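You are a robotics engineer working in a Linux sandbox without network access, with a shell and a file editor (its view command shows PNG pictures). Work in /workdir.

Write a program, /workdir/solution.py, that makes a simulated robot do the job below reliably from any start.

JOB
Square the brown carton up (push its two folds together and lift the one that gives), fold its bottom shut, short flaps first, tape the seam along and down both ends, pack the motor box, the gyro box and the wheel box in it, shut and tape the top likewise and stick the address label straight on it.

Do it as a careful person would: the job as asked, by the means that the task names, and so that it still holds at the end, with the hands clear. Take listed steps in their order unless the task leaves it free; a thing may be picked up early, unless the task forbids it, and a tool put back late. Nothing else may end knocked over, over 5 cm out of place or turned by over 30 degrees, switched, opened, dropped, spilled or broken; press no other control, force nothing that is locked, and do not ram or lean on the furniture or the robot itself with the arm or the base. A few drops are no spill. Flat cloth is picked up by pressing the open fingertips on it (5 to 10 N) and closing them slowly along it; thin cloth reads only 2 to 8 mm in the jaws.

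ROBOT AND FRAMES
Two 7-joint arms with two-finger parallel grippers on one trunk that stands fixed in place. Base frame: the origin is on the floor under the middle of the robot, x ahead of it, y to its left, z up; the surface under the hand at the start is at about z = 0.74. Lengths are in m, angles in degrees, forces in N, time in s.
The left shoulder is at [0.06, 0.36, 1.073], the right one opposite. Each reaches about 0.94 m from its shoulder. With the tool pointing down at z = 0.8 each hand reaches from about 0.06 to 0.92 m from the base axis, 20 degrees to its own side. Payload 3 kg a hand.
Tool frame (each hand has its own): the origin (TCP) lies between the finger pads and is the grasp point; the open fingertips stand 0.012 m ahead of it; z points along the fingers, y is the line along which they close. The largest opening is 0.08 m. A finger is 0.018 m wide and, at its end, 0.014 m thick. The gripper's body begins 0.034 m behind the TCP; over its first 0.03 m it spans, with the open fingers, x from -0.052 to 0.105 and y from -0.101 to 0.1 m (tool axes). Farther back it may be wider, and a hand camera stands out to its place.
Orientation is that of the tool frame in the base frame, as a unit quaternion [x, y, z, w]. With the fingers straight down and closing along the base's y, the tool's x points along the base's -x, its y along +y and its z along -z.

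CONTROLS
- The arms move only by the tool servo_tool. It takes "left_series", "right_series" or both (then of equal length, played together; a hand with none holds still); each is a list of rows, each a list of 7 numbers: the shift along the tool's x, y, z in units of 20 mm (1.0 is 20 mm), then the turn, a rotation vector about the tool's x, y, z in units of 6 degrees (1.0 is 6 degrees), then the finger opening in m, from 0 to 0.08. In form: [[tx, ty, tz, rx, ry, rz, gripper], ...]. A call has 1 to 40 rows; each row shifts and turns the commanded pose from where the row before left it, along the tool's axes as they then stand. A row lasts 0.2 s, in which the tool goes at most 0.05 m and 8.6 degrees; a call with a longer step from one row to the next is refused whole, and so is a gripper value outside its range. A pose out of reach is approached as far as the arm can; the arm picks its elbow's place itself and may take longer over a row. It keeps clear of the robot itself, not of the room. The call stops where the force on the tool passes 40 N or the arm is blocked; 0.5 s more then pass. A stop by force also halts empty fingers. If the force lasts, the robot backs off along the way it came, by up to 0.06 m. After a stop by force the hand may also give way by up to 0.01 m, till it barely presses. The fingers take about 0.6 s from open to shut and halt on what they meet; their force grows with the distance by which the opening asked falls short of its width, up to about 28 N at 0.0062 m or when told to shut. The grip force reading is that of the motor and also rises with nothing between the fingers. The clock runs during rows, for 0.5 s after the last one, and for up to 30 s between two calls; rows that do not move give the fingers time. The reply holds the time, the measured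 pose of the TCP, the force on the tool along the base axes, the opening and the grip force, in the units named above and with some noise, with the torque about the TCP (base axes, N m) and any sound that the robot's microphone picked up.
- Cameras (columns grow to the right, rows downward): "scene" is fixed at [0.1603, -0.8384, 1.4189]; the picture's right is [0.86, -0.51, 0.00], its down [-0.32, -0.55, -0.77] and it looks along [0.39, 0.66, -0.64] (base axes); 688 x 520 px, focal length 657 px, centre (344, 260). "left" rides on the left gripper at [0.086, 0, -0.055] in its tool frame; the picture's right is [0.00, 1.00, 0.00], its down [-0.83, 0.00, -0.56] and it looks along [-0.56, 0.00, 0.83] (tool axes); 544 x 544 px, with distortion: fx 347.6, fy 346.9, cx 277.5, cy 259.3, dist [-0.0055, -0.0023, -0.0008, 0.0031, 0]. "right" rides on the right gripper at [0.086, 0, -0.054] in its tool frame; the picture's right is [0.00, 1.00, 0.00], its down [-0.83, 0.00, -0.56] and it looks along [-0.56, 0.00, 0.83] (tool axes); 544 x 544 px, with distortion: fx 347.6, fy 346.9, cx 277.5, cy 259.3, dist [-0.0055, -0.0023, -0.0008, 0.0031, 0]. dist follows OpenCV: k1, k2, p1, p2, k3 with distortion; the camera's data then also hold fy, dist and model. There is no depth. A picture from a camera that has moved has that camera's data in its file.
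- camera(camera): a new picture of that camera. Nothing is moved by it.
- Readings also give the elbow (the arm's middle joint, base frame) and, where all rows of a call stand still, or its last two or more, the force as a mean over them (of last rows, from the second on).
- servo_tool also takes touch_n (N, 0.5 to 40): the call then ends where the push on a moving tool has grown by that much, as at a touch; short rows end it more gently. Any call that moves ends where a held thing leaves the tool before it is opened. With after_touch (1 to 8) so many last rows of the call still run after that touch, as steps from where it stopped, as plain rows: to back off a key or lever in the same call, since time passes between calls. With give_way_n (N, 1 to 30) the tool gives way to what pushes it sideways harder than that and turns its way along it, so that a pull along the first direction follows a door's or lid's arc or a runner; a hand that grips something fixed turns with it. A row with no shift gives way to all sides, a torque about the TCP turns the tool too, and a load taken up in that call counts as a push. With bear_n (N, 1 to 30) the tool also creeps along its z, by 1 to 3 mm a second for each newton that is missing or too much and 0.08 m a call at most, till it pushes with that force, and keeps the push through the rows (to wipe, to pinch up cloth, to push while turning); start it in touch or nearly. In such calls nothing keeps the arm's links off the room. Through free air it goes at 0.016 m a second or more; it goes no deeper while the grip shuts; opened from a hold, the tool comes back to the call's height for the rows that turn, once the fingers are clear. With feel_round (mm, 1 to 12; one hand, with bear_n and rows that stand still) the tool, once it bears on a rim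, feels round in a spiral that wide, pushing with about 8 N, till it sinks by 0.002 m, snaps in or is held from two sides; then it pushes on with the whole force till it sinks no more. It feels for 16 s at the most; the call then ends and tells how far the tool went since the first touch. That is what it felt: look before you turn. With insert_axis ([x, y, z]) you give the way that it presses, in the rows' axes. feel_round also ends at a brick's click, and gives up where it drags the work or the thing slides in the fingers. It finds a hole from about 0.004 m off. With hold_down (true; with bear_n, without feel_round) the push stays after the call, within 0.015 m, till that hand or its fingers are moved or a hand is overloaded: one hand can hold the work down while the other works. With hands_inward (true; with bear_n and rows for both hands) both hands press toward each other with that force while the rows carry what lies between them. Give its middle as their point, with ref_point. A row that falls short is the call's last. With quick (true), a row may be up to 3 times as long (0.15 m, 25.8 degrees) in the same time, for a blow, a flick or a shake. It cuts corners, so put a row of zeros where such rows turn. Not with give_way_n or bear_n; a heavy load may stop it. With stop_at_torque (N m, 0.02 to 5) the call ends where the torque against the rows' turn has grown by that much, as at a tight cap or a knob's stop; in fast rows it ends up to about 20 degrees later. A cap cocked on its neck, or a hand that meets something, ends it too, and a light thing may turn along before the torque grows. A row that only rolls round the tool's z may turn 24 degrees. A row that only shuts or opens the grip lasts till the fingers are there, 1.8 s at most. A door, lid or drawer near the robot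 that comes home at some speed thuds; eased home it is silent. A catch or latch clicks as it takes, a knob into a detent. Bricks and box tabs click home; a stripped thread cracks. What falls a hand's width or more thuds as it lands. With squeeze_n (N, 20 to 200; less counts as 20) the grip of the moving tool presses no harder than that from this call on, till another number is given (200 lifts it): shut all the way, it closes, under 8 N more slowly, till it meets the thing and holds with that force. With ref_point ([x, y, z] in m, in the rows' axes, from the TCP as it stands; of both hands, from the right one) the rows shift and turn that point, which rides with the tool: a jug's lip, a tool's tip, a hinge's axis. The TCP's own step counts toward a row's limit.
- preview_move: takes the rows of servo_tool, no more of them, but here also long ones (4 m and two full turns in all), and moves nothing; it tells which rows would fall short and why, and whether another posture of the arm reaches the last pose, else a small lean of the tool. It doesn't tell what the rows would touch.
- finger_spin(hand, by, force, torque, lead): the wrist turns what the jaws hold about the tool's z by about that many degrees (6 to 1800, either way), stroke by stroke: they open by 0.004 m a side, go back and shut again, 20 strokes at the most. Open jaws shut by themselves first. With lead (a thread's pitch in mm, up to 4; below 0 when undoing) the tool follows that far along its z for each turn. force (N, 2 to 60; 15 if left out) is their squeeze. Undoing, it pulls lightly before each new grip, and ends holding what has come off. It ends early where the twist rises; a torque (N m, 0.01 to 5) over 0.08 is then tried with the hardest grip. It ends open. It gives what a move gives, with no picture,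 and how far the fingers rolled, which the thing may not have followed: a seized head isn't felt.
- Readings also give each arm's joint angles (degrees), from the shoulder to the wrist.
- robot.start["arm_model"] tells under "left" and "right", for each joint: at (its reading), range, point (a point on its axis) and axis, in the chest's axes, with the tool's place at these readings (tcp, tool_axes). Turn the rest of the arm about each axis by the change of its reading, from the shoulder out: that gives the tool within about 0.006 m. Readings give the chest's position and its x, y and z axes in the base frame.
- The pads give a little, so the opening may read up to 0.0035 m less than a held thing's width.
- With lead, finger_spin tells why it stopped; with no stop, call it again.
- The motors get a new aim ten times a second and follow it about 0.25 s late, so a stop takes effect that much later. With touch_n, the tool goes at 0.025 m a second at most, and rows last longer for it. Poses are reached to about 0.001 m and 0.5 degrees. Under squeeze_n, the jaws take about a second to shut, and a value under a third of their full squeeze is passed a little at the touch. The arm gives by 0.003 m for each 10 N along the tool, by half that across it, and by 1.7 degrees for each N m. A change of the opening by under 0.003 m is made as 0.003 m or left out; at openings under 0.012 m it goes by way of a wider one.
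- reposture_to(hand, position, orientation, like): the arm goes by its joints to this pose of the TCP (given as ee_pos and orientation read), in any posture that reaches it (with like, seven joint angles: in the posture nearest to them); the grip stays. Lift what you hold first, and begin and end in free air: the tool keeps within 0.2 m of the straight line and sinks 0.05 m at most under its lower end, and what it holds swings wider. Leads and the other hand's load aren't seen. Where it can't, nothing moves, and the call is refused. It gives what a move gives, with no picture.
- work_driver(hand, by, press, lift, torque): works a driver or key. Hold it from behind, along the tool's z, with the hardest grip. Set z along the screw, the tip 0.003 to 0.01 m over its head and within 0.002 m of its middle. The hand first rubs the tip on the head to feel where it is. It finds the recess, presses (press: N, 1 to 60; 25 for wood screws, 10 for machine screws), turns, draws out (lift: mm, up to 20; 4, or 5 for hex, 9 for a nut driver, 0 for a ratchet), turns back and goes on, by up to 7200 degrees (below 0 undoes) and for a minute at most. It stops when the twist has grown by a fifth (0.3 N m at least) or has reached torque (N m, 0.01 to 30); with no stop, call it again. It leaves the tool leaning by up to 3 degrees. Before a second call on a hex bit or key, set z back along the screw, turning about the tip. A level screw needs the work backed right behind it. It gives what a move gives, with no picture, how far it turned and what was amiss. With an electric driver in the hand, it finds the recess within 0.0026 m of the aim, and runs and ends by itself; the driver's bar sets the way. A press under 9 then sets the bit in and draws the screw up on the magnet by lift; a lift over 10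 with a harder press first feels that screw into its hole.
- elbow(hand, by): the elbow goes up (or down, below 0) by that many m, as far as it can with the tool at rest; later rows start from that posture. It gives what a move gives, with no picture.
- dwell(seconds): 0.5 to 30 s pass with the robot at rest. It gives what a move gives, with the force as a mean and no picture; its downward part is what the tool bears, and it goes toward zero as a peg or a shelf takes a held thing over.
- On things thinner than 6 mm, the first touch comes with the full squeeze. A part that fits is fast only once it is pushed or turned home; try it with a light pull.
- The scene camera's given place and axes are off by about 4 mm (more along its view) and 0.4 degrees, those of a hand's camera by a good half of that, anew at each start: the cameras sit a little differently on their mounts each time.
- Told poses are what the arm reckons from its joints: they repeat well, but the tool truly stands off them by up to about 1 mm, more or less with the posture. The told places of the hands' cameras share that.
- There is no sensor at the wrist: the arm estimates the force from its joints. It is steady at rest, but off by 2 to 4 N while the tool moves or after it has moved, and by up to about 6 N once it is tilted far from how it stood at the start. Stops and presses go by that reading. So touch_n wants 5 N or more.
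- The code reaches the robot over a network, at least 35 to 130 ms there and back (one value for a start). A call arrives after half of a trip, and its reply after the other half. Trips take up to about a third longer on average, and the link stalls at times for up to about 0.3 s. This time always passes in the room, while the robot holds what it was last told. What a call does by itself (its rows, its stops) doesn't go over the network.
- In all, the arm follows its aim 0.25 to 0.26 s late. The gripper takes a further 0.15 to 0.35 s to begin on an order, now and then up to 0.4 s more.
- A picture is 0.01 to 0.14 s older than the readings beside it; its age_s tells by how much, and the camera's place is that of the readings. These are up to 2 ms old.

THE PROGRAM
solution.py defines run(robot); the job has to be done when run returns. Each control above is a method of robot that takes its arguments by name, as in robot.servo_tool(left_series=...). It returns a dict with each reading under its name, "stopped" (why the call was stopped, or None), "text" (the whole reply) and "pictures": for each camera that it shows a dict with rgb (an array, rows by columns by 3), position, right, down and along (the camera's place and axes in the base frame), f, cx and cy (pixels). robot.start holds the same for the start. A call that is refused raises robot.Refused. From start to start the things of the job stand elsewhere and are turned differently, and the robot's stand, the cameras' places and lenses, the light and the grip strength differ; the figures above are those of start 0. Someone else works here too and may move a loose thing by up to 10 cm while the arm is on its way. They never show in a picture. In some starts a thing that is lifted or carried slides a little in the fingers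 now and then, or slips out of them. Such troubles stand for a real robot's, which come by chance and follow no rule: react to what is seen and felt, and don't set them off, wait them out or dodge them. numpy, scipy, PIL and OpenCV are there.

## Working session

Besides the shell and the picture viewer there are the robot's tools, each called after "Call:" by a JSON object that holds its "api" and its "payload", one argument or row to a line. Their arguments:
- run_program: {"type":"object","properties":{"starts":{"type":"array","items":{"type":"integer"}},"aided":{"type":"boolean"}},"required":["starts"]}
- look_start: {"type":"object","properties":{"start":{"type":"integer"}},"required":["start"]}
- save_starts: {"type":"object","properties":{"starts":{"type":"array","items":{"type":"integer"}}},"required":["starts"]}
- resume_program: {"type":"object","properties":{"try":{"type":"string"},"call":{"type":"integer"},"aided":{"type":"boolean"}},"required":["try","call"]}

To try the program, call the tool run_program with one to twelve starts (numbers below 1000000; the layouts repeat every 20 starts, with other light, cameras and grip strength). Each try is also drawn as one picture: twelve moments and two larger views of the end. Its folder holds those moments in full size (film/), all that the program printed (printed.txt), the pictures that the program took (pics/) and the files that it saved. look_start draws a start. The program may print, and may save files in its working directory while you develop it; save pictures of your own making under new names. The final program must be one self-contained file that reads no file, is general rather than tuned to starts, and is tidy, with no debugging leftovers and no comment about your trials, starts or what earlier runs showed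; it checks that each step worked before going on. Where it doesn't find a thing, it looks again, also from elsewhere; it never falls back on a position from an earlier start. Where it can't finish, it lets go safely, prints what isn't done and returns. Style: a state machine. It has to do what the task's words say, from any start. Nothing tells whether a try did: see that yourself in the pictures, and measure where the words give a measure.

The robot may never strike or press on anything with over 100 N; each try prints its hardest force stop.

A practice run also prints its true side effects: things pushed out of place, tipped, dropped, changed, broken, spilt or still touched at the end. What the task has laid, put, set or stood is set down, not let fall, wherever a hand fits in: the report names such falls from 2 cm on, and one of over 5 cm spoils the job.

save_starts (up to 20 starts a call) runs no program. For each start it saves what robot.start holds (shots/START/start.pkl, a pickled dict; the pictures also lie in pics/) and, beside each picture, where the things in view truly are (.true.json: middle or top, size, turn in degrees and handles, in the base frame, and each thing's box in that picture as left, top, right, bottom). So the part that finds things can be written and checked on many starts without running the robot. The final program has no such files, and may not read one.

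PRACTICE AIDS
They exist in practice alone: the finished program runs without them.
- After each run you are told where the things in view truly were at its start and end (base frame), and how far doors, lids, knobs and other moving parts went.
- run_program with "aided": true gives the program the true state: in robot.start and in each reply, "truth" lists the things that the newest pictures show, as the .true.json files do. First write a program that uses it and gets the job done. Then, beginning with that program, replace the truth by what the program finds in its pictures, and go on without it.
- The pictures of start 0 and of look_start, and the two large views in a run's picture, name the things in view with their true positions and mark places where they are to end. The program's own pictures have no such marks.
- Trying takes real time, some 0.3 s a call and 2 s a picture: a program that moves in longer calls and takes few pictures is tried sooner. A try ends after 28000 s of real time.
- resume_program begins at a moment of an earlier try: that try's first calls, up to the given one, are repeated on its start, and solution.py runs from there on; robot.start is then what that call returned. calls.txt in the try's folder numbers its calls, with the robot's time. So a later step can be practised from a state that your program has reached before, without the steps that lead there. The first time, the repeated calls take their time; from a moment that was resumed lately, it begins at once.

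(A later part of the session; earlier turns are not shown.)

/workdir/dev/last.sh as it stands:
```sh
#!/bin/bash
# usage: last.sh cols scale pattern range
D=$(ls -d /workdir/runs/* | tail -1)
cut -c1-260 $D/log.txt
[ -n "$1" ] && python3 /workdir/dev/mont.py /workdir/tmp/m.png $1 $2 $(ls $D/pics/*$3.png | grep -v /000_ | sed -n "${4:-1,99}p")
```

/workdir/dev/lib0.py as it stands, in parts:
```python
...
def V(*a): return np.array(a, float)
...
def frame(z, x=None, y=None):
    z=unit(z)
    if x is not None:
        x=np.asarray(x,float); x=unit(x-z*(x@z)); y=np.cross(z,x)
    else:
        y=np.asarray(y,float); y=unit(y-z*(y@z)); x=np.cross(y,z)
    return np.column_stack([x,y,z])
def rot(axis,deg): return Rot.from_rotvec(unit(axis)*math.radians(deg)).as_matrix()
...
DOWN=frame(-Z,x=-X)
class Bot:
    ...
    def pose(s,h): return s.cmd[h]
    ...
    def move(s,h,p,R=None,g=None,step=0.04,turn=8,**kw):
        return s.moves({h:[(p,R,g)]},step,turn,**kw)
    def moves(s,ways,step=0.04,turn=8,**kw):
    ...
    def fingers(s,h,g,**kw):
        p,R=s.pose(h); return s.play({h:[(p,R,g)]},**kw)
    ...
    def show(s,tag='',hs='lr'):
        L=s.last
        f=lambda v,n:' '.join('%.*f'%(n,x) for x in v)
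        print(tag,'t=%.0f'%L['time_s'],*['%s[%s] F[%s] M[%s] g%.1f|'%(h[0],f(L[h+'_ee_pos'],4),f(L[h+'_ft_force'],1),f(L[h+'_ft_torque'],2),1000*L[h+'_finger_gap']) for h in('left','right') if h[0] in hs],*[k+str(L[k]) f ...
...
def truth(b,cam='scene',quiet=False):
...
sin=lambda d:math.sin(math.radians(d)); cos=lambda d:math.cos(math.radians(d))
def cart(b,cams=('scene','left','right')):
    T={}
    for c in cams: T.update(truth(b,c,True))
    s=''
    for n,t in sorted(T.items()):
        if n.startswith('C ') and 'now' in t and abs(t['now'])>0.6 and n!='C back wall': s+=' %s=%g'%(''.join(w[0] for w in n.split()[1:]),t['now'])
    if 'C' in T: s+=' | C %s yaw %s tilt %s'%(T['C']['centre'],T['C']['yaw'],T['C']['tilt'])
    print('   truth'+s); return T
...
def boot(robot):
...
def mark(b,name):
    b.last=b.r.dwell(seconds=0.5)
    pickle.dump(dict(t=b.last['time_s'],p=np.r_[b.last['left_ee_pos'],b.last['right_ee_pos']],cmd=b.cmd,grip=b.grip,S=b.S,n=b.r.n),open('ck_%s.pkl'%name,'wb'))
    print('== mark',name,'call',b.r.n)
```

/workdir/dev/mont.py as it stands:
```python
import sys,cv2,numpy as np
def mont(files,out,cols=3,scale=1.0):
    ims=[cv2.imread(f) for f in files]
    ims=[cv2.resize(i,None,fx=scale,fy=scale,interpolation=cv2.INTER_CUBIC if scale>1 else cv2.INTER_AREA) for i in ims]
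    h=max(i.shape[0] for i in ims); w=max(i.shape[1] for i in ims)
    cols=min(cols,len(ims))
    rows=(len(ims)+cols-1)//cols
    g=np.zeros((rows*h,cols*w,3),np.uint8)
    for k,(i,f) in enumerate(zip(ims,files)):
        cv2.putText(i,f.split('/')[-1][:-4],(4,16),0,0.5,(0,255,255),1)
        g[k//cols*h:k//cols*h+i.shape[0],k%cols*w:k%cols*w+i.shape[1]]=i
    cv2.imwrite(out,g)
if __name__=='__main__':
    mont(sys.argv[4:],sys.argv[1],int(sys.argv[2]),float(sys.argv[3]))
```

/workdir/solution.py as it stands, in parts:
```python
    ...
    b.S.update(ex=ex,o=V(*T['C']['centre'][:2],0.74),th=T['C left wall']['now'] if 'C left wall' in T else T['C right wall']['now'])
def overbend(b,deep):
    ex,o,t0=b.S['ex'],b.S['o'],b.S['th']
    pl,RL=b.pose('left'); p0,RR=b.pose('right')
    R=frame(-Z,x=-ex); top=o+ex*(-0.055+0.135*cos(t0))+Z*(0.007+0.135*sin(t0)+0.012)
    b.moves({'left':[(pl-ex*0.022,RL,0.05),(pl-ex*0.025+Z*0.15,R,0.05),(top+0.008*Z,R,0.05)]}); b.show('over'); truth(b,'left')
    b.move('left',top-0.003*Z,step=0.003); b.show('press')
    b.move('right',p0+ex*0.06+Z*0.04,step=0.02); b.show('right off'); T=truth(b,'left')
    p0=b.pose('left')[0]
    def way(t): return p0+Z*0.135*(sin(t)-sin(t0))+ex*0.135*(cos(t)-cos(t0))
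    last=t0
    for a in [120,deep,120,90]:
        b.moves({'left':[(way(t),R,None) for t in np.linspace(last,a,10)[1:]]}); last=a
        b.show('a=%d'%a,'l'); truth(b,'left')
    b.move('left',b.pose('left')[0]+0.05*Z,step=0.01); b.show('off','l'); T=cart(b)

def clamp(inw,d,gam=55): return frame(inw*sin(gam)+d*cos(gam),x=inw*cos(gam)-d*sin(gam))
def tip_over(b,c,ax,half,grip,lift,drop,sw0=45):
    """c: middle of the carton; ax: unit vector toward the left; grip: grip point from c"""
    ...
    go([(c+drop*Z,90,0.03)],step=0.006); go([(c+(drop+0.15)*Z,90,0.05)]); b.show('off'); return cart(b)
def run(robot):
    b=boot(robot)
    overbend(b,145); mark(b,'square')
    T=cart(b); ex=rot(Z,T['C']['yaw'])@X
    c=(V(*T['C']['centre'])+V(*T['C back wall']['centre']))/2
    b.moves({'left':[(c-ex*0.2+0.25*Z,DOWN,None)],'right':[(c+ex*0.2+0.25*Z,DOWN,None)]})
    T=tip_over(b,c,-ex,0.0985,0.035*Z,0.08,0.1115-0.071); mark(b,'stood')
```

Call:
{"api": "resume_program", "payload": {
  "try": "015_start6",
  "call": 17,
  "aided": true
}}

```text
start 6: the program ran to its end; ended at 64 s after 38 calls; force stops 0; side effects: none; picture: runs/016_start6/film.png
truly, at the start (base frame, m): brown carton middle [0.498, -0.112, 0.742], turned -95.0 degrees; motor box middle [0.377, 0.095, 0.758], turned -157.0 degrees; brown carton inside top [0.46, -0.108, 0.811], turned -95.0 degrees; gyro box middle [0.496, 0.084, 0.753], turned 31.0 degrees; wheel box middle [0.512, 0.195, 0.755], turned -133.0 degrees; address label middle [0.63, 0.109, 0.815], turned -59.0 degrees; label feeder middle [0.663, 0.128, 0.777], turned -59.0 degrees; brown carton back wall middle [0.486, -0.246, 0.75], turned to 178.0 degrees (shut 90.0, open 0.0); brown carton right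 wall middle [0.483, -0.274, 0.744], turned to 2.0 degrees (shut 90.0, open 0.0); brown carton back bottom flap middle [0.407, -0.238, 0.75], turned to 0.0 degrees (shut 90.0, open 0.0); brown carton right bottom flap middle [0.408, -0.266, 0.744], turned to -0.0 degrees (shut 90.0, open 0.0); brown carton back top flap middle [0.564, -0.253, 0.75], turned to 0.0 degrees (shut 90.0, open 0.0); brown carton right top flap middle [0.558, -0.28, 0.744], turned to -0.0 degrees (shut 90.0, open 0.0); brown carton front bottom flap middle [0.42, -0.104, 0.742], turned to 0.0 degrees (shut 90.0, open 0.0); brown carton left wall middle [0.501, -0.084, 0.748], turned to 2.0 degrees (shut 90.0, open 0.0); brown carton front top flap middle [0.577, -0.119, 0.742], turned to 0.0 degrees (shut 90.0, open 0.0)
truly, at the end (base frame, m): brown carton middle [0.421, -0.197, 0.853], turned -94.0 degrees; motor box middle [0.377, 0.095, 0.758], turned -157.0 degrees; brown carton inside top [0.491, -0.202, 0.892], turned -94.0 degrees; brown carton left bottom flap middle [0.498, -0.106, 0.928], turned to 0.0 degrees (shut 90.0, open 0.0); brown carton right bottom flap middle [0.483, -0.299, 0.928], turned to -0.0 degrees (shut 90.0, open 0.0); brown carton left wall middle [0.498, -0.106, 0.853], turned to 89.6 degrees (shut 90.0, open 0.0); brown carton right wall middle [0.483, -0.299, 0.853], turned to 89.6 degrees (shut 90.0, open 0.0); brown carton back bottom flap middle [0.56, -0.208, 0.932], turned to 0.0 degrees (shut 90.0, open 0.0); brown carton front bottom flap middle [0.422, -0.197, 0.932], turned to 0.1 degrees (shut 90.0, open 0.0); brown carton back wall middle [0.56, -0.208, 0.853], turned to 90.4 degrees (shut 90.0, open 0.0); brown carton left top flap middle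 [0.498, -0.106, 0.778], turned to 0.0 degrees (shut 90.0, open 0.0); brown carton right top flap middle [0.483, -0.299, 0.778], turned to -0.0 degrees (shut 90.0, open 0.0); red tape gun middle [0.59, -0.449, 0.769], turned -9.0 degrees; brown carton back top flap middle [0.56, -0.208, 0.774], turned to -0.5 degrees (shut 90.0, open 0.0); brown carton front top flap middle [0.422, -0.197, 0.774], turned to 1.4 degrees (shut 90.0, open 0.0); carton leaflet middle [0.874, -0.14, 0.873], turned -90.0 degrees
truly, parts that move: brown carton back wall turns from 90 (shut) to 0 (open) degrees: 178 at the start, 57.9 to 178 on the way, 90.4 at the end; brown carton right wall turns from 90 (shut) to 0 (open) degrees: 2 at the start, 2 to 122.1 on the way, 89.6 at the end; brown carton back bottom flap turns from 90 (shut) to 0 (open) degrees: 0 at the start, 0 to 0 on the way, 0 at the end; brown carton right bottom flap turns from 90 (shut) to 0 (open) degrees: -0 at the start, -0 to -0 on the way, -0 at the end; brown carton back top flap turns from 90 (shut) to 0 (open) degrees: 0 at the start, -0.5 to 0 on the way, -0.5 at the end; brown carton right top flap turns from 90 (shut) to 0 (open) degrees: -0 at the start, -0 to -0 on the way, -0 at the end; brown carton front bottom flap turns from 90 (shut) to 0 (open) degrees: 0 at the start, 0 to 0.1 on the way, 0.1 at the end; brown carton left wall turns from 90 (shut) to 0 (open) degrees: 2 at the start, 2 to 122.1 on the way, 89.6 at the end
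```

```bash
cd /workdir; dev/last.sh; D=$(ls -d runs/* | tail -1); ls $D/film
```

```text
resumed /workdir/runs/015_start6/ck_half.pkl
over t=26 l[0.5018 -0.0765 0.9010] F[1.3 -0.1 1.4] M[-0.04 0.22 0.16] g49.9| r[0.4880 -0.2354 0.8868] F[-1.4 -2.2 7.0] M[0.42 -0.27 -0.28] g40.2|
   truth rw=98.8 lw=98.8
press t=27 l[0.5019 -0.0764 0.8927] F[-1.2 1.6 6.7] M[0.04 0.01 0.15] g49.9| r[0.4880 -0.2351 0.8868] F[-0.8 -2.6 6.6] M[0.39 -0.26 -0.27] g40.2|
right off t=29 l[0.5020 -0.0769 0.8928] F[-1.0 0.6 7.1] M[0.04 0.08 0.14] g49.9| r[0.4810 -0.2942 0.9235] F[-1.4 0.3 -0.3] M[-0.07 0.09 -0.08] g40.2|
   truth lw=98.7 rw=98.7
a=120 t=31 l[0.5063 -0.0264 0.8738] F[1.0 1.0 3.3] M[-0.05 0.01 0.16] g49.9|
   truth lw=121.9 rw=121.9
a=145 t=34 l[0.5102 0.0170 0.8330] F[-0.4 0.0 1.9] M[-0.04 -0.11 0.07] g49.9|
   truth lw=119.1 rw=119.1
a=120 t=36 l[0.5065 -0.0257 0.8727] F[0.9 -0.1 1.7] M[-0.04 0.21 0.06] g49.9|
   truth lw=107.9 rw=107.9
a=90 t=38 l[0.5008 -0.0943 0.8936] F[1.7 -1.4 6.8] M[0.17 0.22 0.11] g49.9|
   truth lw=94.7 rw=94.7
off t=40 l[0.5003 -0.0933 0.9405] F[2.0 -0.1 -0.5] M[-0.09 0.19 0.07] g49.9|
   truth lw=78.8 rw=78.8 | C [0.492, -0.19, 0.742] yaw -94.0 tilt 0
== mark square call 35
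   truth lw=78.8 rw=78.8 | C [0.492, -0.19, 0.742] yaw -94.0 tilt 0
beside t=49 l[0.5000 -0.0697 0.8450] F[0.5 3.1 -0.7] M[-0.19 0.05 0.01] g30.0| r[0.4812 -0.3373 0.8448] F[-1.2 -0.4 -0.6] M[0.13 0.28 -0.22] g30.0|
squeeze t=50 l[0.4990 -0.0893 0.8453] F[-0.7 12.9 3.1] M[0.01 0.25 -0.11] g30.0| r[0.4838 -0.3167 0.8465] F[-0.7 -9.5 2.0] M[0.47 -0.31 -0.38] g30.4|
   truth lw=88.8 rw=88.8 | C [0.492, -0.201, 0.742] yaw -94.0 tilt 0
lifted t=53 l[0.4999 -0.0895 0.9239] F[-0.6 13.2 -2.4] M[-0.40 -0.08 -0.07] g30.0| r[0.4826 -0.3165 0.9247] F[-1.2 -9.7 -2.2] M[0.18 0.21 -0.33] g30.0|
turned t=57 l[0.5346 -0.0918 0.8898] F[-0.6 12.0 -0.4] M[-0.16 -0.09 0.35] g30.0| r[0.5175 -0.3187 0.8913] F[-2.8 -11.3 -0.9] M[0.33 0.23 -0.54] g30.0|
   truth lw=91.2 rw=91.2 | C [0.422, -0.198, 0.889] yaw -95.0 tilt 89
down t=59 l[0.5353 -0.0920 0.8520] F[0.9 11.5 1.7] M[-0.30 0.16 0.24] g30.0| r[0.5180 -0.3189 0.8528] F[-1.8 -9.1 3.2] M[0.47 0.27 -0.29] g30.0|
   truth ftf=1.1 lw=91.2 rw=91.2 | C [0.423, -0.198, 0.853] yaw -95.0 tilt 90
off t=62 l[0.5361 -0.0433 1.0004] F[-0.4 -0.6 -1.9] M[-0.16 0.07 0.07] g30.0| r[0.5134 -0.3692 1.0003] F[-2.7 -1.5 -2.3] M[0.40 0.50 -0.65] g30.0|
   truth ftf=1.4 lw=89.6 rw=89.6 | C [0.421, -0.197, 0.853] yaw -94.0 tilt 90
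== mark stood call 55
00_0s.png
01_6s.png
02_19s.png
03_26s.png
04_31s.png
05_39s.png
06_42s.png
07_49s.png
08_57s.png
09_57s.png
10_63s.png
11_64s.png
```

```bash
cd /workdir; python3 - <<'EOF'
s=open('dev/e10.py').read()
a=s.index('def overbend'); e=s.index('def clamp')
s=s[:a]+'''def overbend(b,deep):
    ex,o,t0=b.S['ex'],b.S['o'],b.S['th']+2
    pl,RL=b.pose('left'); p0,RR=b.pose('right')
    b.moves({'left':[(pl-ex*0.02,RL,0.05),(pl-ex*0.03+Z*0.08,RL,0.05),(pl-ex*0.06+Z*0.2,RL,0.05)]}); b.show('over'); truth(b,'left')
    def way(t): return p0+Z*0.135*(sin(t)-sin(t0))+ex*0.135*(cos(t)-cos(t0))
    last=t0
    for a in [110,120,deep,115,100,90]:
        b.moves({'right':[(way(t),RR,None) for t in np.linspace(last,a,7)[1:]]}); last=a
        b.show('a=%d'%a,'r'); truth(b,'left')
    b.move('right',b.pose('right')[0]+0.05*Z+0.02*ex,step=0.01); b.show('off','r'); T=cart(b)
'''+s[e:]
s=s.replace("overbend(b,145)","overbend(b,130)")
s=s[:s.index("    T=cart(b); ex=rot")]
s+='''    T=cart(b); ex=rot(Z,T['C']['yaw'])@X
    c=(V(*T['C']['centre'])+V(*T['C back wall']['centre']))/2
    b.moves({'left':[(c-ex*0.2+0.25*Z,DOWN,None)],'right':[(c+ex*0.2+0.25*Z,DOWN,None)]})
    T=tip_over(b,c,-ex,0.0985,0.035*Z,0.08,0.1115-0.071); mark(b,'stood')
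    # pinch the near flap, turn the seam along x
    ex=rot(Z,T['C']['yaw'])@X; ey=np.cross(Z,ex); c=(V(*T['C']['centre'])+V(*T['C back wall']['centre']))/2
    goal=V(0.52,-0.17,0); turn=-(T['C']['yaw']+0)
    def at(c,ex,dz,g):
        ey=np.cross(Z,ex); return (V(c[0],c[1],0.963-0.016+dz)-ey*0.06925,frame(-Z,y=-ey),g)
    b.moves({'left':[(V(0.5,0.2,1.1),DOWN,0.08)],'right':[(V(0.5,-0.35,1.1),DOWN,0.03),at(c,ex,0.08,0.03),at(c,ex,0,0.03)]})
    b.fingers('right',0); b.show('pinch','r')
    b.moves({'right':[at(c,ex,0.015,0)]+[at(c+(goal-c)*k/6,rot(Z,turn*k/6)@ex,0.015,0) for k in range(1,7)]}); b.show('turned','r'); cart(b)
    b.moves({'right':[at(goal,X,0,0)]},step=0.005); b.fingers('right',0.03); b.moves({'right':[at(goal,X,0.1,0.03)]}); cart(b); mark(b,'turned')
'''
open('dev/e10.py','w').write(s)
EOF
cat dev/lib0.py dev/e10.py > solution.py
```

```text
(no output)
```

Call:
{"api": "resume_program", "payload": {
  "try": "015_start6",
  "call": 17,
  "aided": true
}}

```text
start 6: the program ran to its end; ended at 79 s after 52 calls; force stops 0; side effects: none; picture: runs/017_start6/film.png
truly, at the start (base frame, m): brown carton middle [0.498, -0.112, 0.742], turned -95.0 degrees; motor box middle [0.377, 0.095, 0.758], turned -157.0 degrees; brown carton inside top [0.46, -0.108, 0.811], turned -95.0 degrees; gyro box middle [0.496, 0.084, 0.753], turned 31.0 degrees; wheel box middle [0.512, 0.195, 0.755], turned -133.0 degrees; address label middle [0.63, 0.109, 0.815], turned -59.0 degrees; label feeder middle [0.663, 0.128, 0.777], turned -59.0 degrees; brown carton back wall middle [0.486, -0.246, 0.75], turned to 178.0 degrees (shut 90.0, open 0.0); brown carton right wall middle [0.483, -0.274, 0.744], turned to 2.0 degrees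 (shut 90.0, open 0.0); brown carton back bottom flap middle [0.407, -0.238, 0.75], turned to 0.0 degrees (shut 90.0, open 0.0); brown carton right bottom flap middle [0.408, -0.266, 0.744], turned to -0.0 degrees (shut 90.0, open 0.0); brown carton back top flap middle [0.564, -0.253, 0.75], turned to 0.0 degrees (shut 90.0, open 0.0); brown carton right top flap middle [0.558, -0.28, 0.744], turned to -0.0 degrees (shut 90.0, open 0.0); brown carton front bottom flap middle [0.42, -0.104, 0.742], turned to 0.0 degrees (shut 90.0, open 0.0); brown carton left wall middle [0.501, -0.084, 0.748], turned to 2.0 degrees (shut 90.0, open 0.0); brown carton front top flap middle [0.577, -0.119, 0.742], turned to 0.0 degrees (shut 90.0, open 0.0)
truly, at the end (base frame, m): brown carton middle [0.515, -0.239, 0.853], turned 0.0 degrees; motor box middle [0.377, 0.095, 0.758], turned -157.0 degrees; brown carton inside top [0.515, -0.17, 0.892], turned 0.0 degrees; gyro box middle [0.496, 0.084, 0.753], turned 31.0 degrees; wheel box middle [0.512, 0.195, 0.755], turned -133.0 degrees; address label middle [0.63, 0.11, 0.815], turned -60.0 degrees; brown carton front bottom flap middle [0.515, -0.239, 0.932], turned to 0.2 degrees (shut 90.0, open 0.0); brown carton left bottom flap middle [0.435, -0.172, 0.928], turned to 0.0 degrees (shut 90.0, open 0.0); brown carton right bottom flap middle [0.628, -0.172, 0.928], turned to -0.0 degrees (shut 90.0, open 0.0); brown carton back bottom flap middle [0.548, -0.104, 0.932], turned to 0.0 degrees (shut 90.0, open 0.0); brown carton left wall middle [0.435, -0.172, 0.853], turned to 75.4 degrees (shut 90.0, open 0.0); brown carton right wall middle [0.628, -0.172, 0.853], turned to 75.4 degrees (shut 90.0, open 0.0); brown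 carton back wall middle [0.548, -0.104, 0.853], turned to 104.6 degrees (shut 90.0, open 0.0); brown carton front top flap middle [0.515, -0.239, 0.774], turned to 0.9 degrees (shut 90.0, open 0.0); brown carton left top flap middle [0.435, -0.172, 0.778], turned to 0.0 degrees (shut 90.0, open 0.0); brown carton right top flap middle [0.628, -0.172, 0.778], turned to -0.0 degrees (shut 90.0, open 0.0)
truly, parts that move: brown carton back wall turns from 90 (shut) to 0 (open) degrees: 178 at the start, 49.1 to 178 on the way, 104.6 at the end; brown carton right wall turns from 90 (shut) to 0 (open) degrees: 2 at the start, 2 to 130.9 on the way, 75.4 at the end; brown carton back bottom flap turns from 90 (shut) to 0 (open) degrees: 0 at the start, 0 to 0 on the way, 0 at the end; brown carton right bottom flap turns from 90 (shut) to 0 (open) degrees: -0 at the start, -0 to -0 on the way, -0 at the end; brown carton back top flap turns from 90 (shut) to 0 (open) degrees: 0 at the start, -0.2 to 0 on the way, -0.2 at the end; brown carton right top flap turns from 90 (shut) to 0 (open) degrees: -0 at the start, -0 to -0 on the way, -0 at the end; brown carton front bottom flap turns from 90 (shut) to 0 (open) degrees: 0 at the start, -1.6 to 0.2 on the way, 0.2 at the end; brown carton left wall turns from 90 (shut) to 0 (open) degrees: 2 at the start, 2 to 130.9 on the way, 75.4 at the end
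```

```bash
cd /workdir; dev/last.sh
```

```text
resumed /workdir/runs/015_start6/ck_half.pkl
over t=26 l[0.5126 0.0594 0.9673] F[0.8 0.2 1.3] M[-0.04 0.16 0.10] g49.9| r[0.4880 -0.2350 0.8868] F[-1.2 -2.2 6.6] M[0.18 -0.13 -0.16] g40.2|
   truth rw=99 lw=99
a=110 t=28 r[0.4902 -0.2099 0.8809] F[0.2 1.2 8.0] M[0.25 -0.13 0.02] g40.2|
   truth rw=110.1 lw=110.1 | C [0.496, -0.148, 0.742] yaw -95.0 tilt 0
a=120 t=30 r[0.4912 -0.1884 0.8691] F[-1.4 -0.9 4.3] M[0.11 -0.17 -0.12] g40.2|
   truth rw=121.6 lw=121.6
a=130 t=32 r[0.4919 -0.1688 0.8542] F[-0.4 -2.3 1.7] M[0.17 -0.01 -0.19] g40.2|
   truth rw=130.9 lw=130.9
a=115 t=33 r[0.4898 -0.1994 0.8728] F[-0.2 -0.7 -0.4] M[0.12 0.23 -0.28] g40.2|
   truth rw=111.6 lw=111.6
a=100 t=35 r[0.4871 -0.2325 0.8832] F[-1.7 1.1 0.7] M[-0.08 0.15 -0.27] g40.2|
   truth rw=93.5 lw=93.5
a=90 t=37 r[0.4841 -0.2560 0.8853] F[-0.9 -0.4 -1.1] M[0.10 0.09 -0.14] g40.2|
   truth rw=83 lw=83
off t=39 r[0.4827 -0.2758 0.9358] F[-0.5 -0.2 -1.5] M[0.15 -0.05 -0.30] g40.2|
   truth lw=76.6 rw=76.6 | C [0.496, -0.129, 0.742] yaw -95.0 tilt 0
== mark square call 36
   truth lw=76.6 rw=76.6 | C [0.496, -0.129, 0.742] yaw -95.0 tilt 0
beside t=48 l[0.5068 -0.0116 0.8441] F[-0.4 3.3 -0.7] M[-0.26 0.13 0.17] g30.0| r[0.4830 -0.2782 0.8445] F[-1.2 -1.3 -0.7] M[0.11 -0.09 -0.15] g30.0|
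squeeze t=49 l[0.5053 -0.0290 0.8444] F[0.4 17.5 3.7] M[0.00 0.21 -0.27] g29.6| r[0.4858 -0.2589 0.8460] F[0.0 -12.6 -0.5] M[0.54 -0.15 -0.61] g30.4|
   truth lw=82.3 rw=82.3 | C [0.496, -0.13, 0.742] yaw -94.0 tilt 0
lifted t=52 l[0.5053 -0.0314 0.9238] F[1.5 11.1 -1.7] M[-0.30 0.00 0.05] g30.0| r[0.4847 -0.2579 0.9248] F[-1.3 -9.9 -3.8] M[0.37 0.13 -0.34] g30.0|
turned t=56 l[0.5408 -0.0345 0.8894] F[0.1 13.1 0.7] M[-0.06 -0.03 0.19] g30.0| r[0.5196 -0.2608 0.8911] F[-2.4 -12.3 -0.5] M[0.54 0.33 -0.28] g30.0|
   truth lw=90.6 rw=90.6 | C [0.426, -0.137, 0.888] yaw -96.0 tilt 89
down t=58 l[0.5414 -0.0339 0.8508] F[-1.5 12.4 1.6] M[-0.19 -0.07 0.46] g30.0| r[0.5203 -0.2603 0.8528] F[-1.9 -10.6 3.5] M[0.64 0.23 -0.68] g30.0|
   truth ftf=1 lw=91 rw=91 | C [0.427, -0.137, 0.853] yaw -96.0 tilt 90
off t=61 l[0.5432 0.0145 0.9996] F[0.7 2.5 1.3] M[0.03 0.02 0.09] g30.0| r[0.5137 -0.3102 1.0007] F[-1.2 -1.8 -3.0] M[0.56 0.20 -0.57] g30.0|
   truth ftf=1 lw=87.6 rw=87.6 | C [0.425, -0.134, 0.853] yaw -95.0 tilt 90
== mark stood call 56
pinch t=70 r[0.4231 -0.1369 0.9488] F[0.4 0.6 0.8] M[-0.26 0.03 -0.01] g3.1|
turned t=74 r[0.5185 -0.2397 0.9638] F[-0.8 -0.1 -1.4] M[-0.26 -0.11 -0.12] g3.1|
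   truth fbf=-1.6 ftf=1 lw=75.8 rw=75.8 | C [0.515, -0.241, 0.868] yaw 0.0 tilt 92
   truth ftf=0.9 lw=75.4 rw=75.4 | C [0.515, -0.239, 0.853] yaw 0.0 tilt 90
== mark turned call 69
```

```bash
cd /workdir; python3 - <<'EOF'
s=open('dev/e10.py').read()
s=s[:s.index('def run(')]
s+='''
def pose_of(b):
    T=cart(b); ex=rot(Z,T['C']['yaw'])@X
    return (V(*T['C']['centre'])+V(*T['C back wall']['centre']))/2,ex,T
def press_top(b,deep):
    c,ex,T=pose_of(b); t0=180-T['C back wall']['now']
    R=frame(-Z,x=ex); p0=V(*T['C back wall']['centre'][:2],0.747+0.135*sin(t0)+0.012)+ex*0.065
    b.moves({'right':[(p0+0.06*Z,DOWN,0.05),(p0+0.06*Z,R,0.05),(p0+0.006*Z,R,0.05)]})
    def way(t): return p0+Z*(0.135*(sin(t)-sin(t0))-0.0015)+ex*0.135*(cos(t)-cos(t0))
    last=t0
    for a in [90,120,deep,90]:
        b.moves({'right':[(way(t),R,None) for t in np.linspace(last,a,12)]}); last=a
        b.show('a=%d'%a,'r'); truth(b,'left')
    b.move('right',b.pose('right')[0]+0.05*Z,step=0.01)
def shorts(b,c,ex,deep,z0):
    def at(u,z):
        out={}
        for h,inw in(('left',ex),('right',-ex)):
            R=frame(-Z*cos(15)+inw*sin(15),x=np.cross(ex,Z)); sg=np.sign(R[:,1]@inw)
            out[h]=(V(c[0],c[1],z0+z)+inw*(u-0.095)-R@V(0,0.04*sg,0.012),R,0.08)
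        return out
    def go(steps,**kw):
        hs=[at(*k) for k in steps]; b.moves({h:[k[h] for k in hs] for h in('left','right')},**kw)
    go([(-0.035,0.12),(-0.03,0.035)]); go([(0.02,0.035)],step=0.008); b.show('in'); cart(b,('left','right'))
    for d in deep:
        go([(0.02,-0.02*math.tan(math.radians(d-90))+0.0035/cos(d-90))],step=0.008); b.show('deep %d'%d); cart(b,('left','right'))
        go([(0.02,0.05)],step=0.01); b.show('up'); cart(b,('left','right'))
    go([(-0.04,0.15)])
def run(robot):
    b=boot(robot)
    press_top(b,150)
    c,ex,T=pose_of(b)
    b.moves({'left':[(c-ex*0.2+0.25*Z,DOWN,None)],'right':[(c+ex*0.2+0.25*Z,DOWN,None)]})
    T=tip_over(b,c,-ex,0.0985,0.035*Z,0.08,0.113-0.071); mark(b,'stood')
    c,ex,T=pose_of(b)
    shorts(b,c,ex,[90,120,145],0.8945); cart(b); mark(b,'shorts')
'''
open('dev/e11.py','w').write(s)
EOF
cat dev/lib0.py dev/e11.py > solution.py
```

```text
(no output)
```

Call:
{"api": "resume_program", "payload": {
  "try": "017_start6",
  "call": 36,
  "aided": true
}}

```text
start 6: the program ran to its end; ended at 103 s after 63 calls; force stops 2, the hardest at 46 N; side effects: none; picture: runs/018_start6/film.png
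truly, at the start (base frame, m): brown carton middle [0.498, -0.112, 0.742], turned -95.0 degrees; motor box middle [0.377, 0.095, 0.758], turned -157.0 degrees; brown carton inside top [0.46, -0.108, 0.811], turned -95.0 degrees; gyro box middle [0.496, 0.084, 0.753], turned 31.0 degrees; wheel box middle [0.512, 0.195, 0.755], turned -133.0 degrees; address label middle [0.63, 0.109, 0.815], turned -59.0 degrees; label feeder middle [0.663, 0.128, 0.777], turned -59.0 degrees; brown carton back wall middle [0.486, -0.246, 0.75], turned to 178.0 degrees (shut 90.0, open 0.0); brown carton right wall middle [0.483, -0.274, 0.744], turned to 2.0 degrees (shut 90.0, open 0.0); brown carton back bottom flap middle [0.407, -0.238, 0.75], turned to 0.0 degrees (shut 90.0, open 0.0); brown carton right bottom flap middle [0.408, -0.266, 0.744], turned to -0.0 degrees (shut 90.0, open 0.0); brown carton back top flap middle [0.564, -0.253, 0.75], turned to 0.0 degrees (shut 90.0, open 0.0); brown carton right top flap middle [0.558, -0.28, 0.744], turned to -0.0 degrees (shut 90.0, open 0.0); brown carton front bottom flap middle [0.42, -0.104, 0.742], turned to 0.0 degrees (shut 90.0, open 0.0); brown carton left wall middle [0.501, -0.084, 0.748], turned to 2.0 degrees (shut 90.0, open 0.0); brown carton front top flap middle [0.577, -0.119, 0.742], turned to 0.0 degrees (shut 90.0, open 0.0)
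truly, at the end (base frame, m): brown carton middle [0.437, -0.078, 0.853], turned -94.0 degrees; motor box middle [0.377, 0.095, 0.758], turned -157.0 degrees; brown carton inside top [0.506, -0.084, 0.892], turned -94.0 degrees; gyro box middle [0.496, 0.084, 0.753], turned 31.0 degrees; wheel box middle [0.512, 0.195, 0.755], turned -133.0 degrees; address label middle [0.63, 0.116, 0.815], turned -61.0 degrees; brown carton left bottom flap middle [0.51, -0.019, 0.913], turned to 55.8 degrees (shut 90.0, open 0.0); brown carton right bottom flap middle [0.5, -0.165, 0.923], turned to 33.3 degrees (shut 90.0, open 0.0); brown carton front bottom flap middle [0.437, -0.078, 0.932], turned to 0.0 degrees (shut 90.0, open 0.0); brown carton left wall middle [0.514, 0.009, 0.853], turned to 87.0 degrees (shut 90.0, open 0.0); brown carton back bottom flap middle [0.575, -0.096, 0.932], turned to 0.0 degrees (shut 90.0, open 0.0); brown carton right wall middle [0.498, -0.184, 0.853], turned to 87.0 degrees (shut 90.0, open 0.0); brown carton back wall middle [0.575, -0.096, 0.853], turned to 93.0 degrees (shut 90.0, open 0.0); brown carton left top flap middle [0.514, 0.009, 0.778], turned to -0.0 degrees (shut 90.0, open 0.0); brown carton right top flap middle [0.498, -0.184, 0.778], turned to -0.0 degrees (shut 90.0, open 0.0); brown carton front top flap middle [0.437, -0.078, 0.774], turned to 0.3 degrees (shut 90.0, open 0.0)
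truly, parts that move: brown carton back wall turns from 90 (shut) to 0 (open) degrees: 178 at the start, 45 to 178 on the way, 93 at the end; brown carton right wall turns from 90 (shut) to 0 (open) degrees: 2 at the start, 2 to 135 on the way, 87 at the end; brown carton back bottom flap turns from 90 (shut) to 0 (open) degrees: 0 at the start, 0 to 0 on the way, 0 at the end; brown carton right bottom flap turns from 90 (shut) to 0 (open) degrees: -0 at the start, -0 to 70.4 on the way, 33.3 at the end; brown carton back top flap turns from 90 (shut) to 0 (open) degrees: 0 at the start, 0 to 2.7 on the way, 1.3 at the end; brown carton right top flap turns from 90 (shut) to 0 (open) degrees: -0 at the start, -0 to -0 on the way, -0 at the end; brown carton front bottom flap turns from 90 (shut) to 0 (open) degrees: 0 at the start, 0 to 0.1 on the way, 0 at the end; brown carton left wall turns from 90 (shut) to 0 (open) degrees: 2 at the start, 2 to 135 on the way, 87 at the end
```

```bash
cd /workdir; dev/last.sh | cut -c1-200
```

```text
resumed /workdir/runs/017_start6/ck_square.pkl
   truth lw=76.6 rw=76.6 | C [0.496, -0.129, 0.742] yaw -95.0 tilt 0
a=90 t=50 r[0.4903 -0.1946 0.8945] F[-1.6 -1.7 5.2] M[-0.06 -0.06 -0.03] g49.9|
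   truth rw=89.7 lw=89.7 | C [0.496, -0.128, 0.742] yaw -95.0 tilt 0
a=120 t=52 r[0.4963 -0.1263 0.8761] F[-0.8 0.1 4.1] M[-0.05 -0.06 -0.07] g49.9|
   truth rw=120.2 lw=120.2 | C [0.496, -0.128, 0.742] yaw -95.0 tilt 0
   STOP stopped in row 11 (right hand): the force on the tool passed its limit at 46 N (the readings are from after th
a=150 t=55 r[0.5026 -0.0889 0.8547] F[-0.4 1.0 3.9] M[-0.34 -0.06 -0.07] g49.9|
   truth rw=135 lw=135 | C [0.5, -0.119, 0.742] yaw -95.0 tilt 0
   STOP stopped in row 2 (right hand): the force on the tool passed its limit at 40 N (the readings are from after the
a=90 t=56 r[0.5053 -0.0855 0.8546] F[-2.9 -1.6 5.2] M[-0.14 -0.19 -0.11] g49.9|
   truth rw=135 lw=135 | C [0.502, -0.116, 0.742] yaw -95.0 tilt 0
   truth lw=87.1 rw=87.1 | C [0.502, -0.115, 0.742] yaw -95.0 tilt 0
beside t=65 l[0.5139 0.0131 0.8456] F[-0.4 4.1 -2.2] M[-0.46 0.05 0.07] g30.0| r[0.4905 -0.2515 0.8453] F[-1.7 -0.8 0.2] M[0.05 0.10 -0.17] g30.0|
squeeze t=67 l[0.5134 -0.0056 0.8454] F[1.0 13.6 -1.6] M[-0.41 -0.02 0.09] g30.0| r[0.4921 -0.2323 0.8448] F[-2.5 -11.6 -0.5] M[0.01 -0.12 -0.15] g30.0|
   truth lw=89.3 rw=89.3 | C [0.503, -0.117, 0.742] yaw -95.0 tilt 0
lifted t=69 l[0.5131 -0.0057 0.9247] F[0.0 11.8 -0.6] M[-0.14 -0.12 0.11] g30.0| r[0.4914 -0.2324 0.9252] F[-1.8 -9.8 -2.0] M[0.17 -0.05 -0.49] g30.0|
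turned t=74 l[0.5482 -0.0092 0.8912] F[-0.7 10.9 0.8] M[-0.05 -0.08 0.40] g30.0| r[0.5266 -0.2356 0.8909] F[-2.4 -11.5 -1.8] M[0.60 0.21 -0.43] g30.0|
   truth lw=89.1 rw=89.1 | C [0.435, -0.111, 0.891] yaw -95.0 tilt 90
down t=76 l[0.5472 -0.0097 0.8573] F[-7.0 15.5 10.1] M[0.41 -0.52 0.52] g30.0| r[0.5264 -0.2363 0.8540] F[-2.8 -15.4 0.4] M[0.66 0.15 -0.55] g30.0|
   truth ftf=0.8 lw=88.4 rw=88.4 | C [0.434, -0.111, 0.856] yaw -95.0 tilt 90
   OFF left [-0.0057 -0.014   0.0066] ["left joints allow a turn about the tool's z of: [350.0, -30.0]", "right joints allow a turn about the tool's z of: [50.0, -290.0]"]
off t=79 l[0.5503 0.0403 1.0038] F[0.4 3.3 -0.8] M[-0.17 0.03 0.25] g30.0| r[0.5214 -0.2842 1.0025] F[-1.6 -0.3 -2.1] M[0.48 0.39 -0.61] g30.0|
   truth lw=87.8 rw=87.8 | C [0.433, -0.11, 0.853] yaw -95.0 tilt 90
== mark stood call 69
   truth lw=87.8 rw=87.8 | C [0.433, -0.11, 0.853] yaw -95.0 tilt 90
in t=87 l[0.5122 -0.0021 0.9321] F[1.7 4.1 -0.4] M[-0.13 0.06 0.13] g79.2| r[0.4911 -0.2358 0.9309] F[0.4 -5.3 -0.9] M[-0.04 -0.19 -0.12] g79.6|
   truth ftf=1.1 lbf=48.3 lw=88.8 rbf=38 rw=88.8 | C [0.433, -0.105, 0.854] yaw -94.0 tilt 90
deep 90 t=89 l[0.5117 -0.0053 0.9044] F[2.6 0.9 4.6] M[-0.43 0.33 0.13] g80.0| r[0.4916 -0.2323 0.9034] F[0.3 3.3 7.1] M[0.40 0.03 0.20] g80.0|
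   truth btf=0.7 ftf=0.8 lbf=76.8 lw=88.8 rbf=70.4 rw=88.8 | C [0.433, -0.104, 0.853] yaw -94.0 tilt 90
up t=90 l[0.5116 -0.0040 0.9472] F[2.4 -0.9 0.4] M[-0.11 0.13 -0.13] g79.6| r[0.4907 -0.2345 0.9465] F[-0.9 0.0 -2.2] M[-0.06 0.00 -0.13] g80.0|
   truth ftf=1 lbf=37.5 lw=88.3 rbf=33.3 rw=88.3 | C [0.433, -0.107, 0.853] yaw -93.0 tilt 90
deep 120 t=93 l[0.5122 -0.0038 0.8914] F[0.3 0.9 2.6] M[-0.32 0.02 0.17] g79.6| r[0.4922 -0.2330 0.8967] F[-1.5 2.8 16.3] M[0.85 -0.16 -0.02] g80.0|
   truth btf=1.2 lbf=95.6 lw=87.6 rbf=56.2 rw=87.6 | C [0.436, -0.083, 0.853] yaw -94.0 tilt 90
up t=95 l[0.5113 -0.0034 0.9475] F[1.2 1.1 0.0] M[-0.21 0.10 0.09] g79.6| r[0.4903 -0.2347 0.9469] F[-1.4 1.4 -2.2] M[0.00 0.06 -0.35] g80.0|
   truth ftf=1.1 lbf=47.7 lw=87 rbf=33.3 rw=87 | C [0.435, -0.092, 0.853] yaw -93.0 tilt 90
deep 145 t=98 l[0.5115 -0.0034 0.8757] F[1.5 -0.7 3.0] M[-0.12 0.02 0.13] g79.6| r[0.4941 -0.2330 0.8902] F[-2.8 0.0 31.8] M[1.69 -0.27 0.14] g80.0|
   truth btf=2.7 ftf=-1 lbf=110.3 lw=87 rbf=55.4 rw=87 | C [0.439, -0.077, 0.853] yaw -94.0 tilt 90
up t=100 l[0.5112 -0.0028 0.9469] F[0.4 0.3 0.5] M[-0.16 -0.06 0.17] g79.6| r[0.4914 -0.2348 0.9463] F[-1.4 0.7 -1.0] M[-0.05 -0.04 -0.20] g80.0|
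   truth btf=1.3 lbf=55.8 lw=87 rbf=33.3 rw=87 | C [0.437, -0.078, 0.853] yaw -94.0 tilt 90
   truth lbf=55.8 lw=87 rbf=33.3 rw=87 | C [0.437, -0.078, 0.853] yaw -94.0 tilt 90
== mark shorts call 99
```

```bash
cd /workdir; python3 - <<'EOF'
s=open('dev/e11.py').read()
s=s[:s.index('def shorts(')]
s+='''
def shorts(b,c,ex,deep,z0):
    def at(u,z):
        out={}
        for h,inw in(('left',ex),('right',-ex)):
            R=frame(-Z*cos(20)+inw*sin(20),x=np.cross(ex,Z)); sg=np.sign(R[:,1]@inw)
            out[h]=(V(c[0],c[1],z0+z)+inw*(u-0.095)-R@V(0,0.04*sg,0.012),R,0.08)
        return out
    def go(steps,**kw):
        hs=[at(*k) for k in steps]; b.moves({h:[k[h] for k in hs] for h in('left','right')},**kw)
    go([(-0.04,0.12),(-0.03,0.042)]); go([(0.032,0.042)],step=0.008); b.show('in'); cart(b,('left','right'))
    go([(0.032,-0.01)],step=0.006); b.show('flat'); cart(b,('left','right'))
    for u,z in deep:
        go([(u,z)],step=0.004); b.show('deep'); cart(b,('left','right'))
    b.last=b.r.dwell(seconds=5)
    go([(0.03,-0.01),(0.03,0.05)],step=0.006); b.show('up'); cart(b,('left','right'))
    go([(-0.04,0.15)])
def turn(b,c,ex,goal,turn,top):
    def at(c,ex,dz,g):
        ey=np.cross(Z,ex); return (V(c[0],c[1],top-0.016+dz)-ey*0.06925,frame(-Z,y=-ey),g)
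    b.moves({'left':[(V(0.5,0.2,1.1),DOWN,0.08)],'right':[(V(0.5,-0.35,1.1),DOWN,0.02),at(c,ex,0.08,0.02),at(c,ex,0,0.02)]})
    b.fingers('right',0); b.show('pinch','r'); e2=rot(Z,turn)@ex
    b.moves({'right':[at(c,ex,0.015,0)]+[at(c+(goal-c)*k/6,rot(Z,turn*k/6)@ex,0.015,0) for k in range(1,7)]})
    b.moves({'right':[at(goal,e2,0,0)]},step=0.005); b.fingers('right',0.02); b.moves({'right':[at(goal,e2,0.1,0.02)]})
def longs(b,c,ex,z0):
    ey=np.cross(Z,ex)
    def at(t,l=0.045):
        out={}
        for h,inw in(('left',-ey),('right',ey)):
            R=frame(-Z*cos(20)+inw*sin(20),x=-inw)
            out[h]=(V(c[0],c[1],z0)-inw*0.0675+l*(inw*sin(t)+Z*cos(t))+0.0035*(Z*sin(t)-inw*cos(t))-R@V(-0.009,0,0.012),R,0.06)
        return out
    def go(steps,**kw):
        hs=[at(*k) for k in steps]; b.moves({h:[k[h] for k in hs] for h in('left','right')},**kw)
    go([(-15,0.16),(-15,0.05)])
    last=-15
    for a in (10,20,30,40,50):
        go([(t,0.05) for t in np.linspace(last,a,5)[1:]]); last=a; b.show('long %d'%a); cart(b,('left','right'))
def run(robot):
    b=boot(robot)
    c,ex,T=pose_of(b)
    shorts(b,c,ex,[(0.026,-0.025),(0.016,-0.036)],0.8945); mark(b,'shorts')
    c,ex,T=pose_of(b)
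    turn(b,c,ex,V(0.52,-0.17,0),-T['C']['yaw'],0.9655); mark(b,'turned')
    c,ex,T=pose_of(b)
    longs(b,c,ex,0.8985)
'''
open('dev/e12.py','w').write(s)
EOF
cat dev/lib0.py dev/e12.py > solution.py
```

```text
(no output)
```

Call:
{"api": "resume_program", "payload": {
  "try": "018_start6",
  "call": 69,
  "aided": true
}}

```text
start 6: the program ran to its end; ended at 130 s after 51 calls; force stops 2, the hardest at 46 N; side effects: parcel back bottom is still touched; parcel front bottom is still touched; picture: runs/019_start6/film.png
truly, at the start (base frame, m): brown carton middle [0.498, -0.112, 0.742], turned -95.0 degrees; motor box middle [0.377, 0.095, 0.758], turned -157.0 degrees; brown carton inside top [0.46, -0.108, 0.811], turned -95.0 degrees; gyro box middle [0.496, 0.084, 0.753], turned 31.0 degrees; wheel box middle [0.512, 0.195, 0.755], turned -133.0 degrees; address label middle [0.63, 0.109, 0.815], turned -59.0 degrees; label feeder middle [0.663, 0.128, 0.777], turned -59.0 degrees; brown carton back wall middle [0.486, -0.246, 0.75], turned to 178.0 degrees (shut 90.0, open 0.0); brown carton right wall middle [0.483, -0.274, 0.744], turned to 2.0 degrees (shut 90.0, open 0.0); brown carton back bottom flap middle [0.407, -0.238, 0.75], turned to 0.0 degrees (shut 90.0, open 0.0); brown carton right bottom flap middle [0.408, -0.266, 0.744], turned to -0.0 degrees (shut 90.0, open 0.0); brown carton back top flap middle [0.564, -0.253, 0.75], turned to 0.0 degrees (shut 90.0, open 0.0); brown carton right top flap middle [0.558, -0.28, 0.744], turned to -0.0 degrees (shut 90.0, open 0.0); brown carton front bottom flap middle [0.42, -0.104, 0.742], turned to 0.0 degrees (shut 90.0, open 0.0); brown carton left wall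 middle [0.501, -0.084, 0.748], turned to 2.0 degrees (shut 90.0, open 0.0); brown carton front top flap middle [0.577, -0.119, 0.742], turned to 0.0 degrees (shut 90.0, open 0.0)
truly, at the end (base frame, m): brown carton middle [0.521, -0.239, 0.853], turned 0.0 degrees; motor box middle [0.377, 0.095, 0.758], turned -157.0 degrees; brown carton front bottom flap middle [0.521, -0.213, 0.921], turned to 47.4 degrees (shut 90.0, open 0.0); brown carton back bottom flap middle [0.525, -0.125, 0.921], turned to 46.9 degrees (shut 90.0, open 0.0); brown carton left bottom flap middle [0.461, -0.17, 0.895], turned to 87.9 degrees (shut 90.0, open 0.0); brown carton back wall middle [0.525, -0.1, 0.853], turned to 91.8 degrees (shut 90.0, open 0.0); brown carton left wall middle [0.426, -0.169, 0.853], turned to 88.2 degrees (shut 90.0, open 0.0); brown carton front top flap middle [0.521, -0.238, 0.774], turned to 1.1 degrees (shut 90.0, open 0.0); brown carton back top flap middle [0.525, -0.101, 0.774], turned to 1.1 degrees (shut 90.0, open 0.0); brown carton left top flap middle [0.426, -0.169, 0.778], turned to -0.0 degrees (shut 90.0, open 0.0); brown carton right top flap middle [0.62, -0.169, 0.778], turned to -0.0 degrees (shut 90.0, open 0.0); red tape gun middle [0.59, -0.449, 0.769], turned -9.0 degrees; carton leaflet middle [0.874, -0.14, 0.873], turned -90.0 degrees
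truly, parts that move: brown carton back wall turns from 90 (shut) to 0 (open) degrees: 178 at the start, 45 to 178 on the way, 91.8 at the end; brown carton right wall turns from 90 (shut) to 0 (open) degrees: 2 at the start, 2 to 135 on the way, 88.2 at the end; brown carton back bottom flap turns from 90 (shut) to 0 (open) degrees: 0 at the start, 0 to 46.9 on the way, 46.9 at the end; brown carton right bottom flap turns from 90 (shut) to 0 (open) degrees: -0 at the start, -0 to 167.6 on the way, 99.2 at the end; brown carton back top flap turns from 90 (shut) to 0 (open) degrees: 0 at the start, 0 to 1.1 on the way, 1.1 at the end; brown carton right top flap turns from 90 (shut) to 0 (open) degrees: -0 at the start, -0 to -0 on the way, -0 at the end; brown carton front bottom flap turns from 90 (shut) to 0 (open) degrees: 0 at the start, -1.6 to 47.4 on the way, 47.4 at the end; brown carton left wall turns from 90 (shut) to 0 (open) degrees: 2 at the start, 2 to 135 on the way, 88.2 at the end
```

```bash
cd /workdir; dev/last.sh | sed 's/ M\[[^]]*\]//g' | cut -c1-200
```

```text
resumed /workdir/runs/018_start6/ck_stood.pkl
   truth lw=87.8 rw=87.8 | C [0.433, -0.11, 0.853] yaw -95.0 tilt 90
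in t=87 l[0.5111 -0.0166 0.9352] F[1.8 1.9 1.2] g79.6| r[0.4923 -0.2224 0.9345] F[0.2 -4.5 0.2] g79.6|
   truth btf=0.8 ftf=1.3 lbf=51.3 lw=88.7 rbf=36.6 rw=88.7 | C [0.434, -0.097, 0.854] yaw -94.0 tilt 90
flat t=90 l[0.5107 -0.0164 0.8846] F[0.9 0.3 2.9] g80.0| r[0.4926 -0.2208 0.8855] F[1.0 3.2 6.0] g80.0|
   truth btf=0.7 ftf=1.3 lbf=99.2 lw=88.8 rbf=109.2 rw=88.8 | C [0.434, -0.096, 0.853] yaw -95.0 tilt 90
deep t=92 l[0.5116 -0.0101 0.8686] F[0.4 -2.3 1.7] g80.0| r[0.4919 -0.2271 0.8695] F[0.5 2.6 4.5] g80.0|
   truth btf=0.8 ftf=1.2 lbf=118.3 lw=88.8 rbf=149.7 rw=88.8 | C [0.434, -0.096, 0.853] yaw -95.0 tilt 90
deep t=93 l[0.5115 -0.0006 0.8564] F[-0.6 -2.3 0.7] g80.0| r[0.4911 -0.2362 0.8587] F[0.4 4.9 5.0] g80.0|
   truth btf=0.7 ftf=1.3 lbf=143.2 lw=89.4 rbf=167.5 rw=89.4 | C [0.433, -0.103, 0.854] yaw -94.0 tilt 90
up t=102 l[0.5110 -0.0140 0.9419] F[0.6 1.4 -0.7] g79.6| r[0.4914 -0.2243 0.9415] F[-0.6 0.5 -0.7] g80.0|
   truth btf=0.8 ftf=1.2 lbf=84.8 lw=89.1 rbf=99.3 rw=89.1 | C [0.433, -0.106, 0.853] yaw -94.0 tilt 90
== mark shorts call 91
   truth btf=0.8 lbf=84.8 lw=89.1 rbf=99.3 rw=89.1 | C [0.433, -0.106, 0.853] yaw -94.0 tilt 90
pinch t=110 r[0.4316 -0.1060 0.9493] F[-0.6 0.6 0.9] g3.1|
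== mark turned call 101
   truth ftf=1.1 lbf=84.7 lw=87.1 rbf=99.2 rw=87.1 | C [0.519, -0.239, 0.853] yaw 0.0 tilt 90
long 10 t=124 l[0.5224 -0.0950 0.9576] F[0.0 5.2 0.8] g59.7| r[0.5217 -0.2451 0.9569] F[-1.3 -6.5 0.1] g60.1|
   truth bbf=10 btf=0.8 fbf=9.4 ftf=1.1 lbf=84.9 lw=87.7 rbf=99.2 rw=87.7 | C [0.52, -0.239, 0.853] yaw 0.0 tilt 90
long 20 t=125 l[0.5225 -0.1034 0.9559] F[-0.6 6.6 1.1] g59.7| r[0.5223 -0.2370 0.9557] F[1.0 -9.0 0.9] g60.1|
   truth bbf=19.6 btf=0.9 fbf=18.3 ftf=1.1 lbf=85.3 lw=88.2 rbf=99.2 rw=88.2 | C [0.521, -0.239, 0.853] yaw 0.0 tilt 90
long 30 t=127 l[0.5222 -0.1108 0.9526] F[-0.3 6.8 0.4] g59.7| r[0.5227 -0.2289 0.9525] F[0.1 -8.7 1.7] g60.1|
   truth bbf=28.4 btf=1.1 fbf=27.7 ftf=1.1 lbf=85.8 lw=88.6 rbf=99.2 | C [0.521, -0.239, 0.853] yaw 0.0 tilt 90
long 40 t=128 l[0.5220 -0.1189 0.9481] F[-0.8 6.5 1.5] g59.7| r[0.5228 -0.2219 0.9483] F[0.0 -8.5 2.1] g60.1|
   truth bbf=38.6 btf=1.1 fbf=37.2 ftf=1.1 lbf=86.7 lw=88.7 rbf=99.2 | C [0.521, -0.239, 0.853] yaw 0.0 tilt 90
long 50 t=130 l[0.5228 -0.1253 0.9435] F[0.6 8.2 1.4] g59.7| r[0.5227 -0.2149 0.9426] F[0.7 -8.1 2.0] g60.1|
   truth bbf=46.9 btf=1.1 fbf=47.4 ftf=1.1 lbf=87.9 lw=88.2 rbf=99.2 | C [0.521, -0.239, 0.853] yaw 0.0 tilt 90
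```

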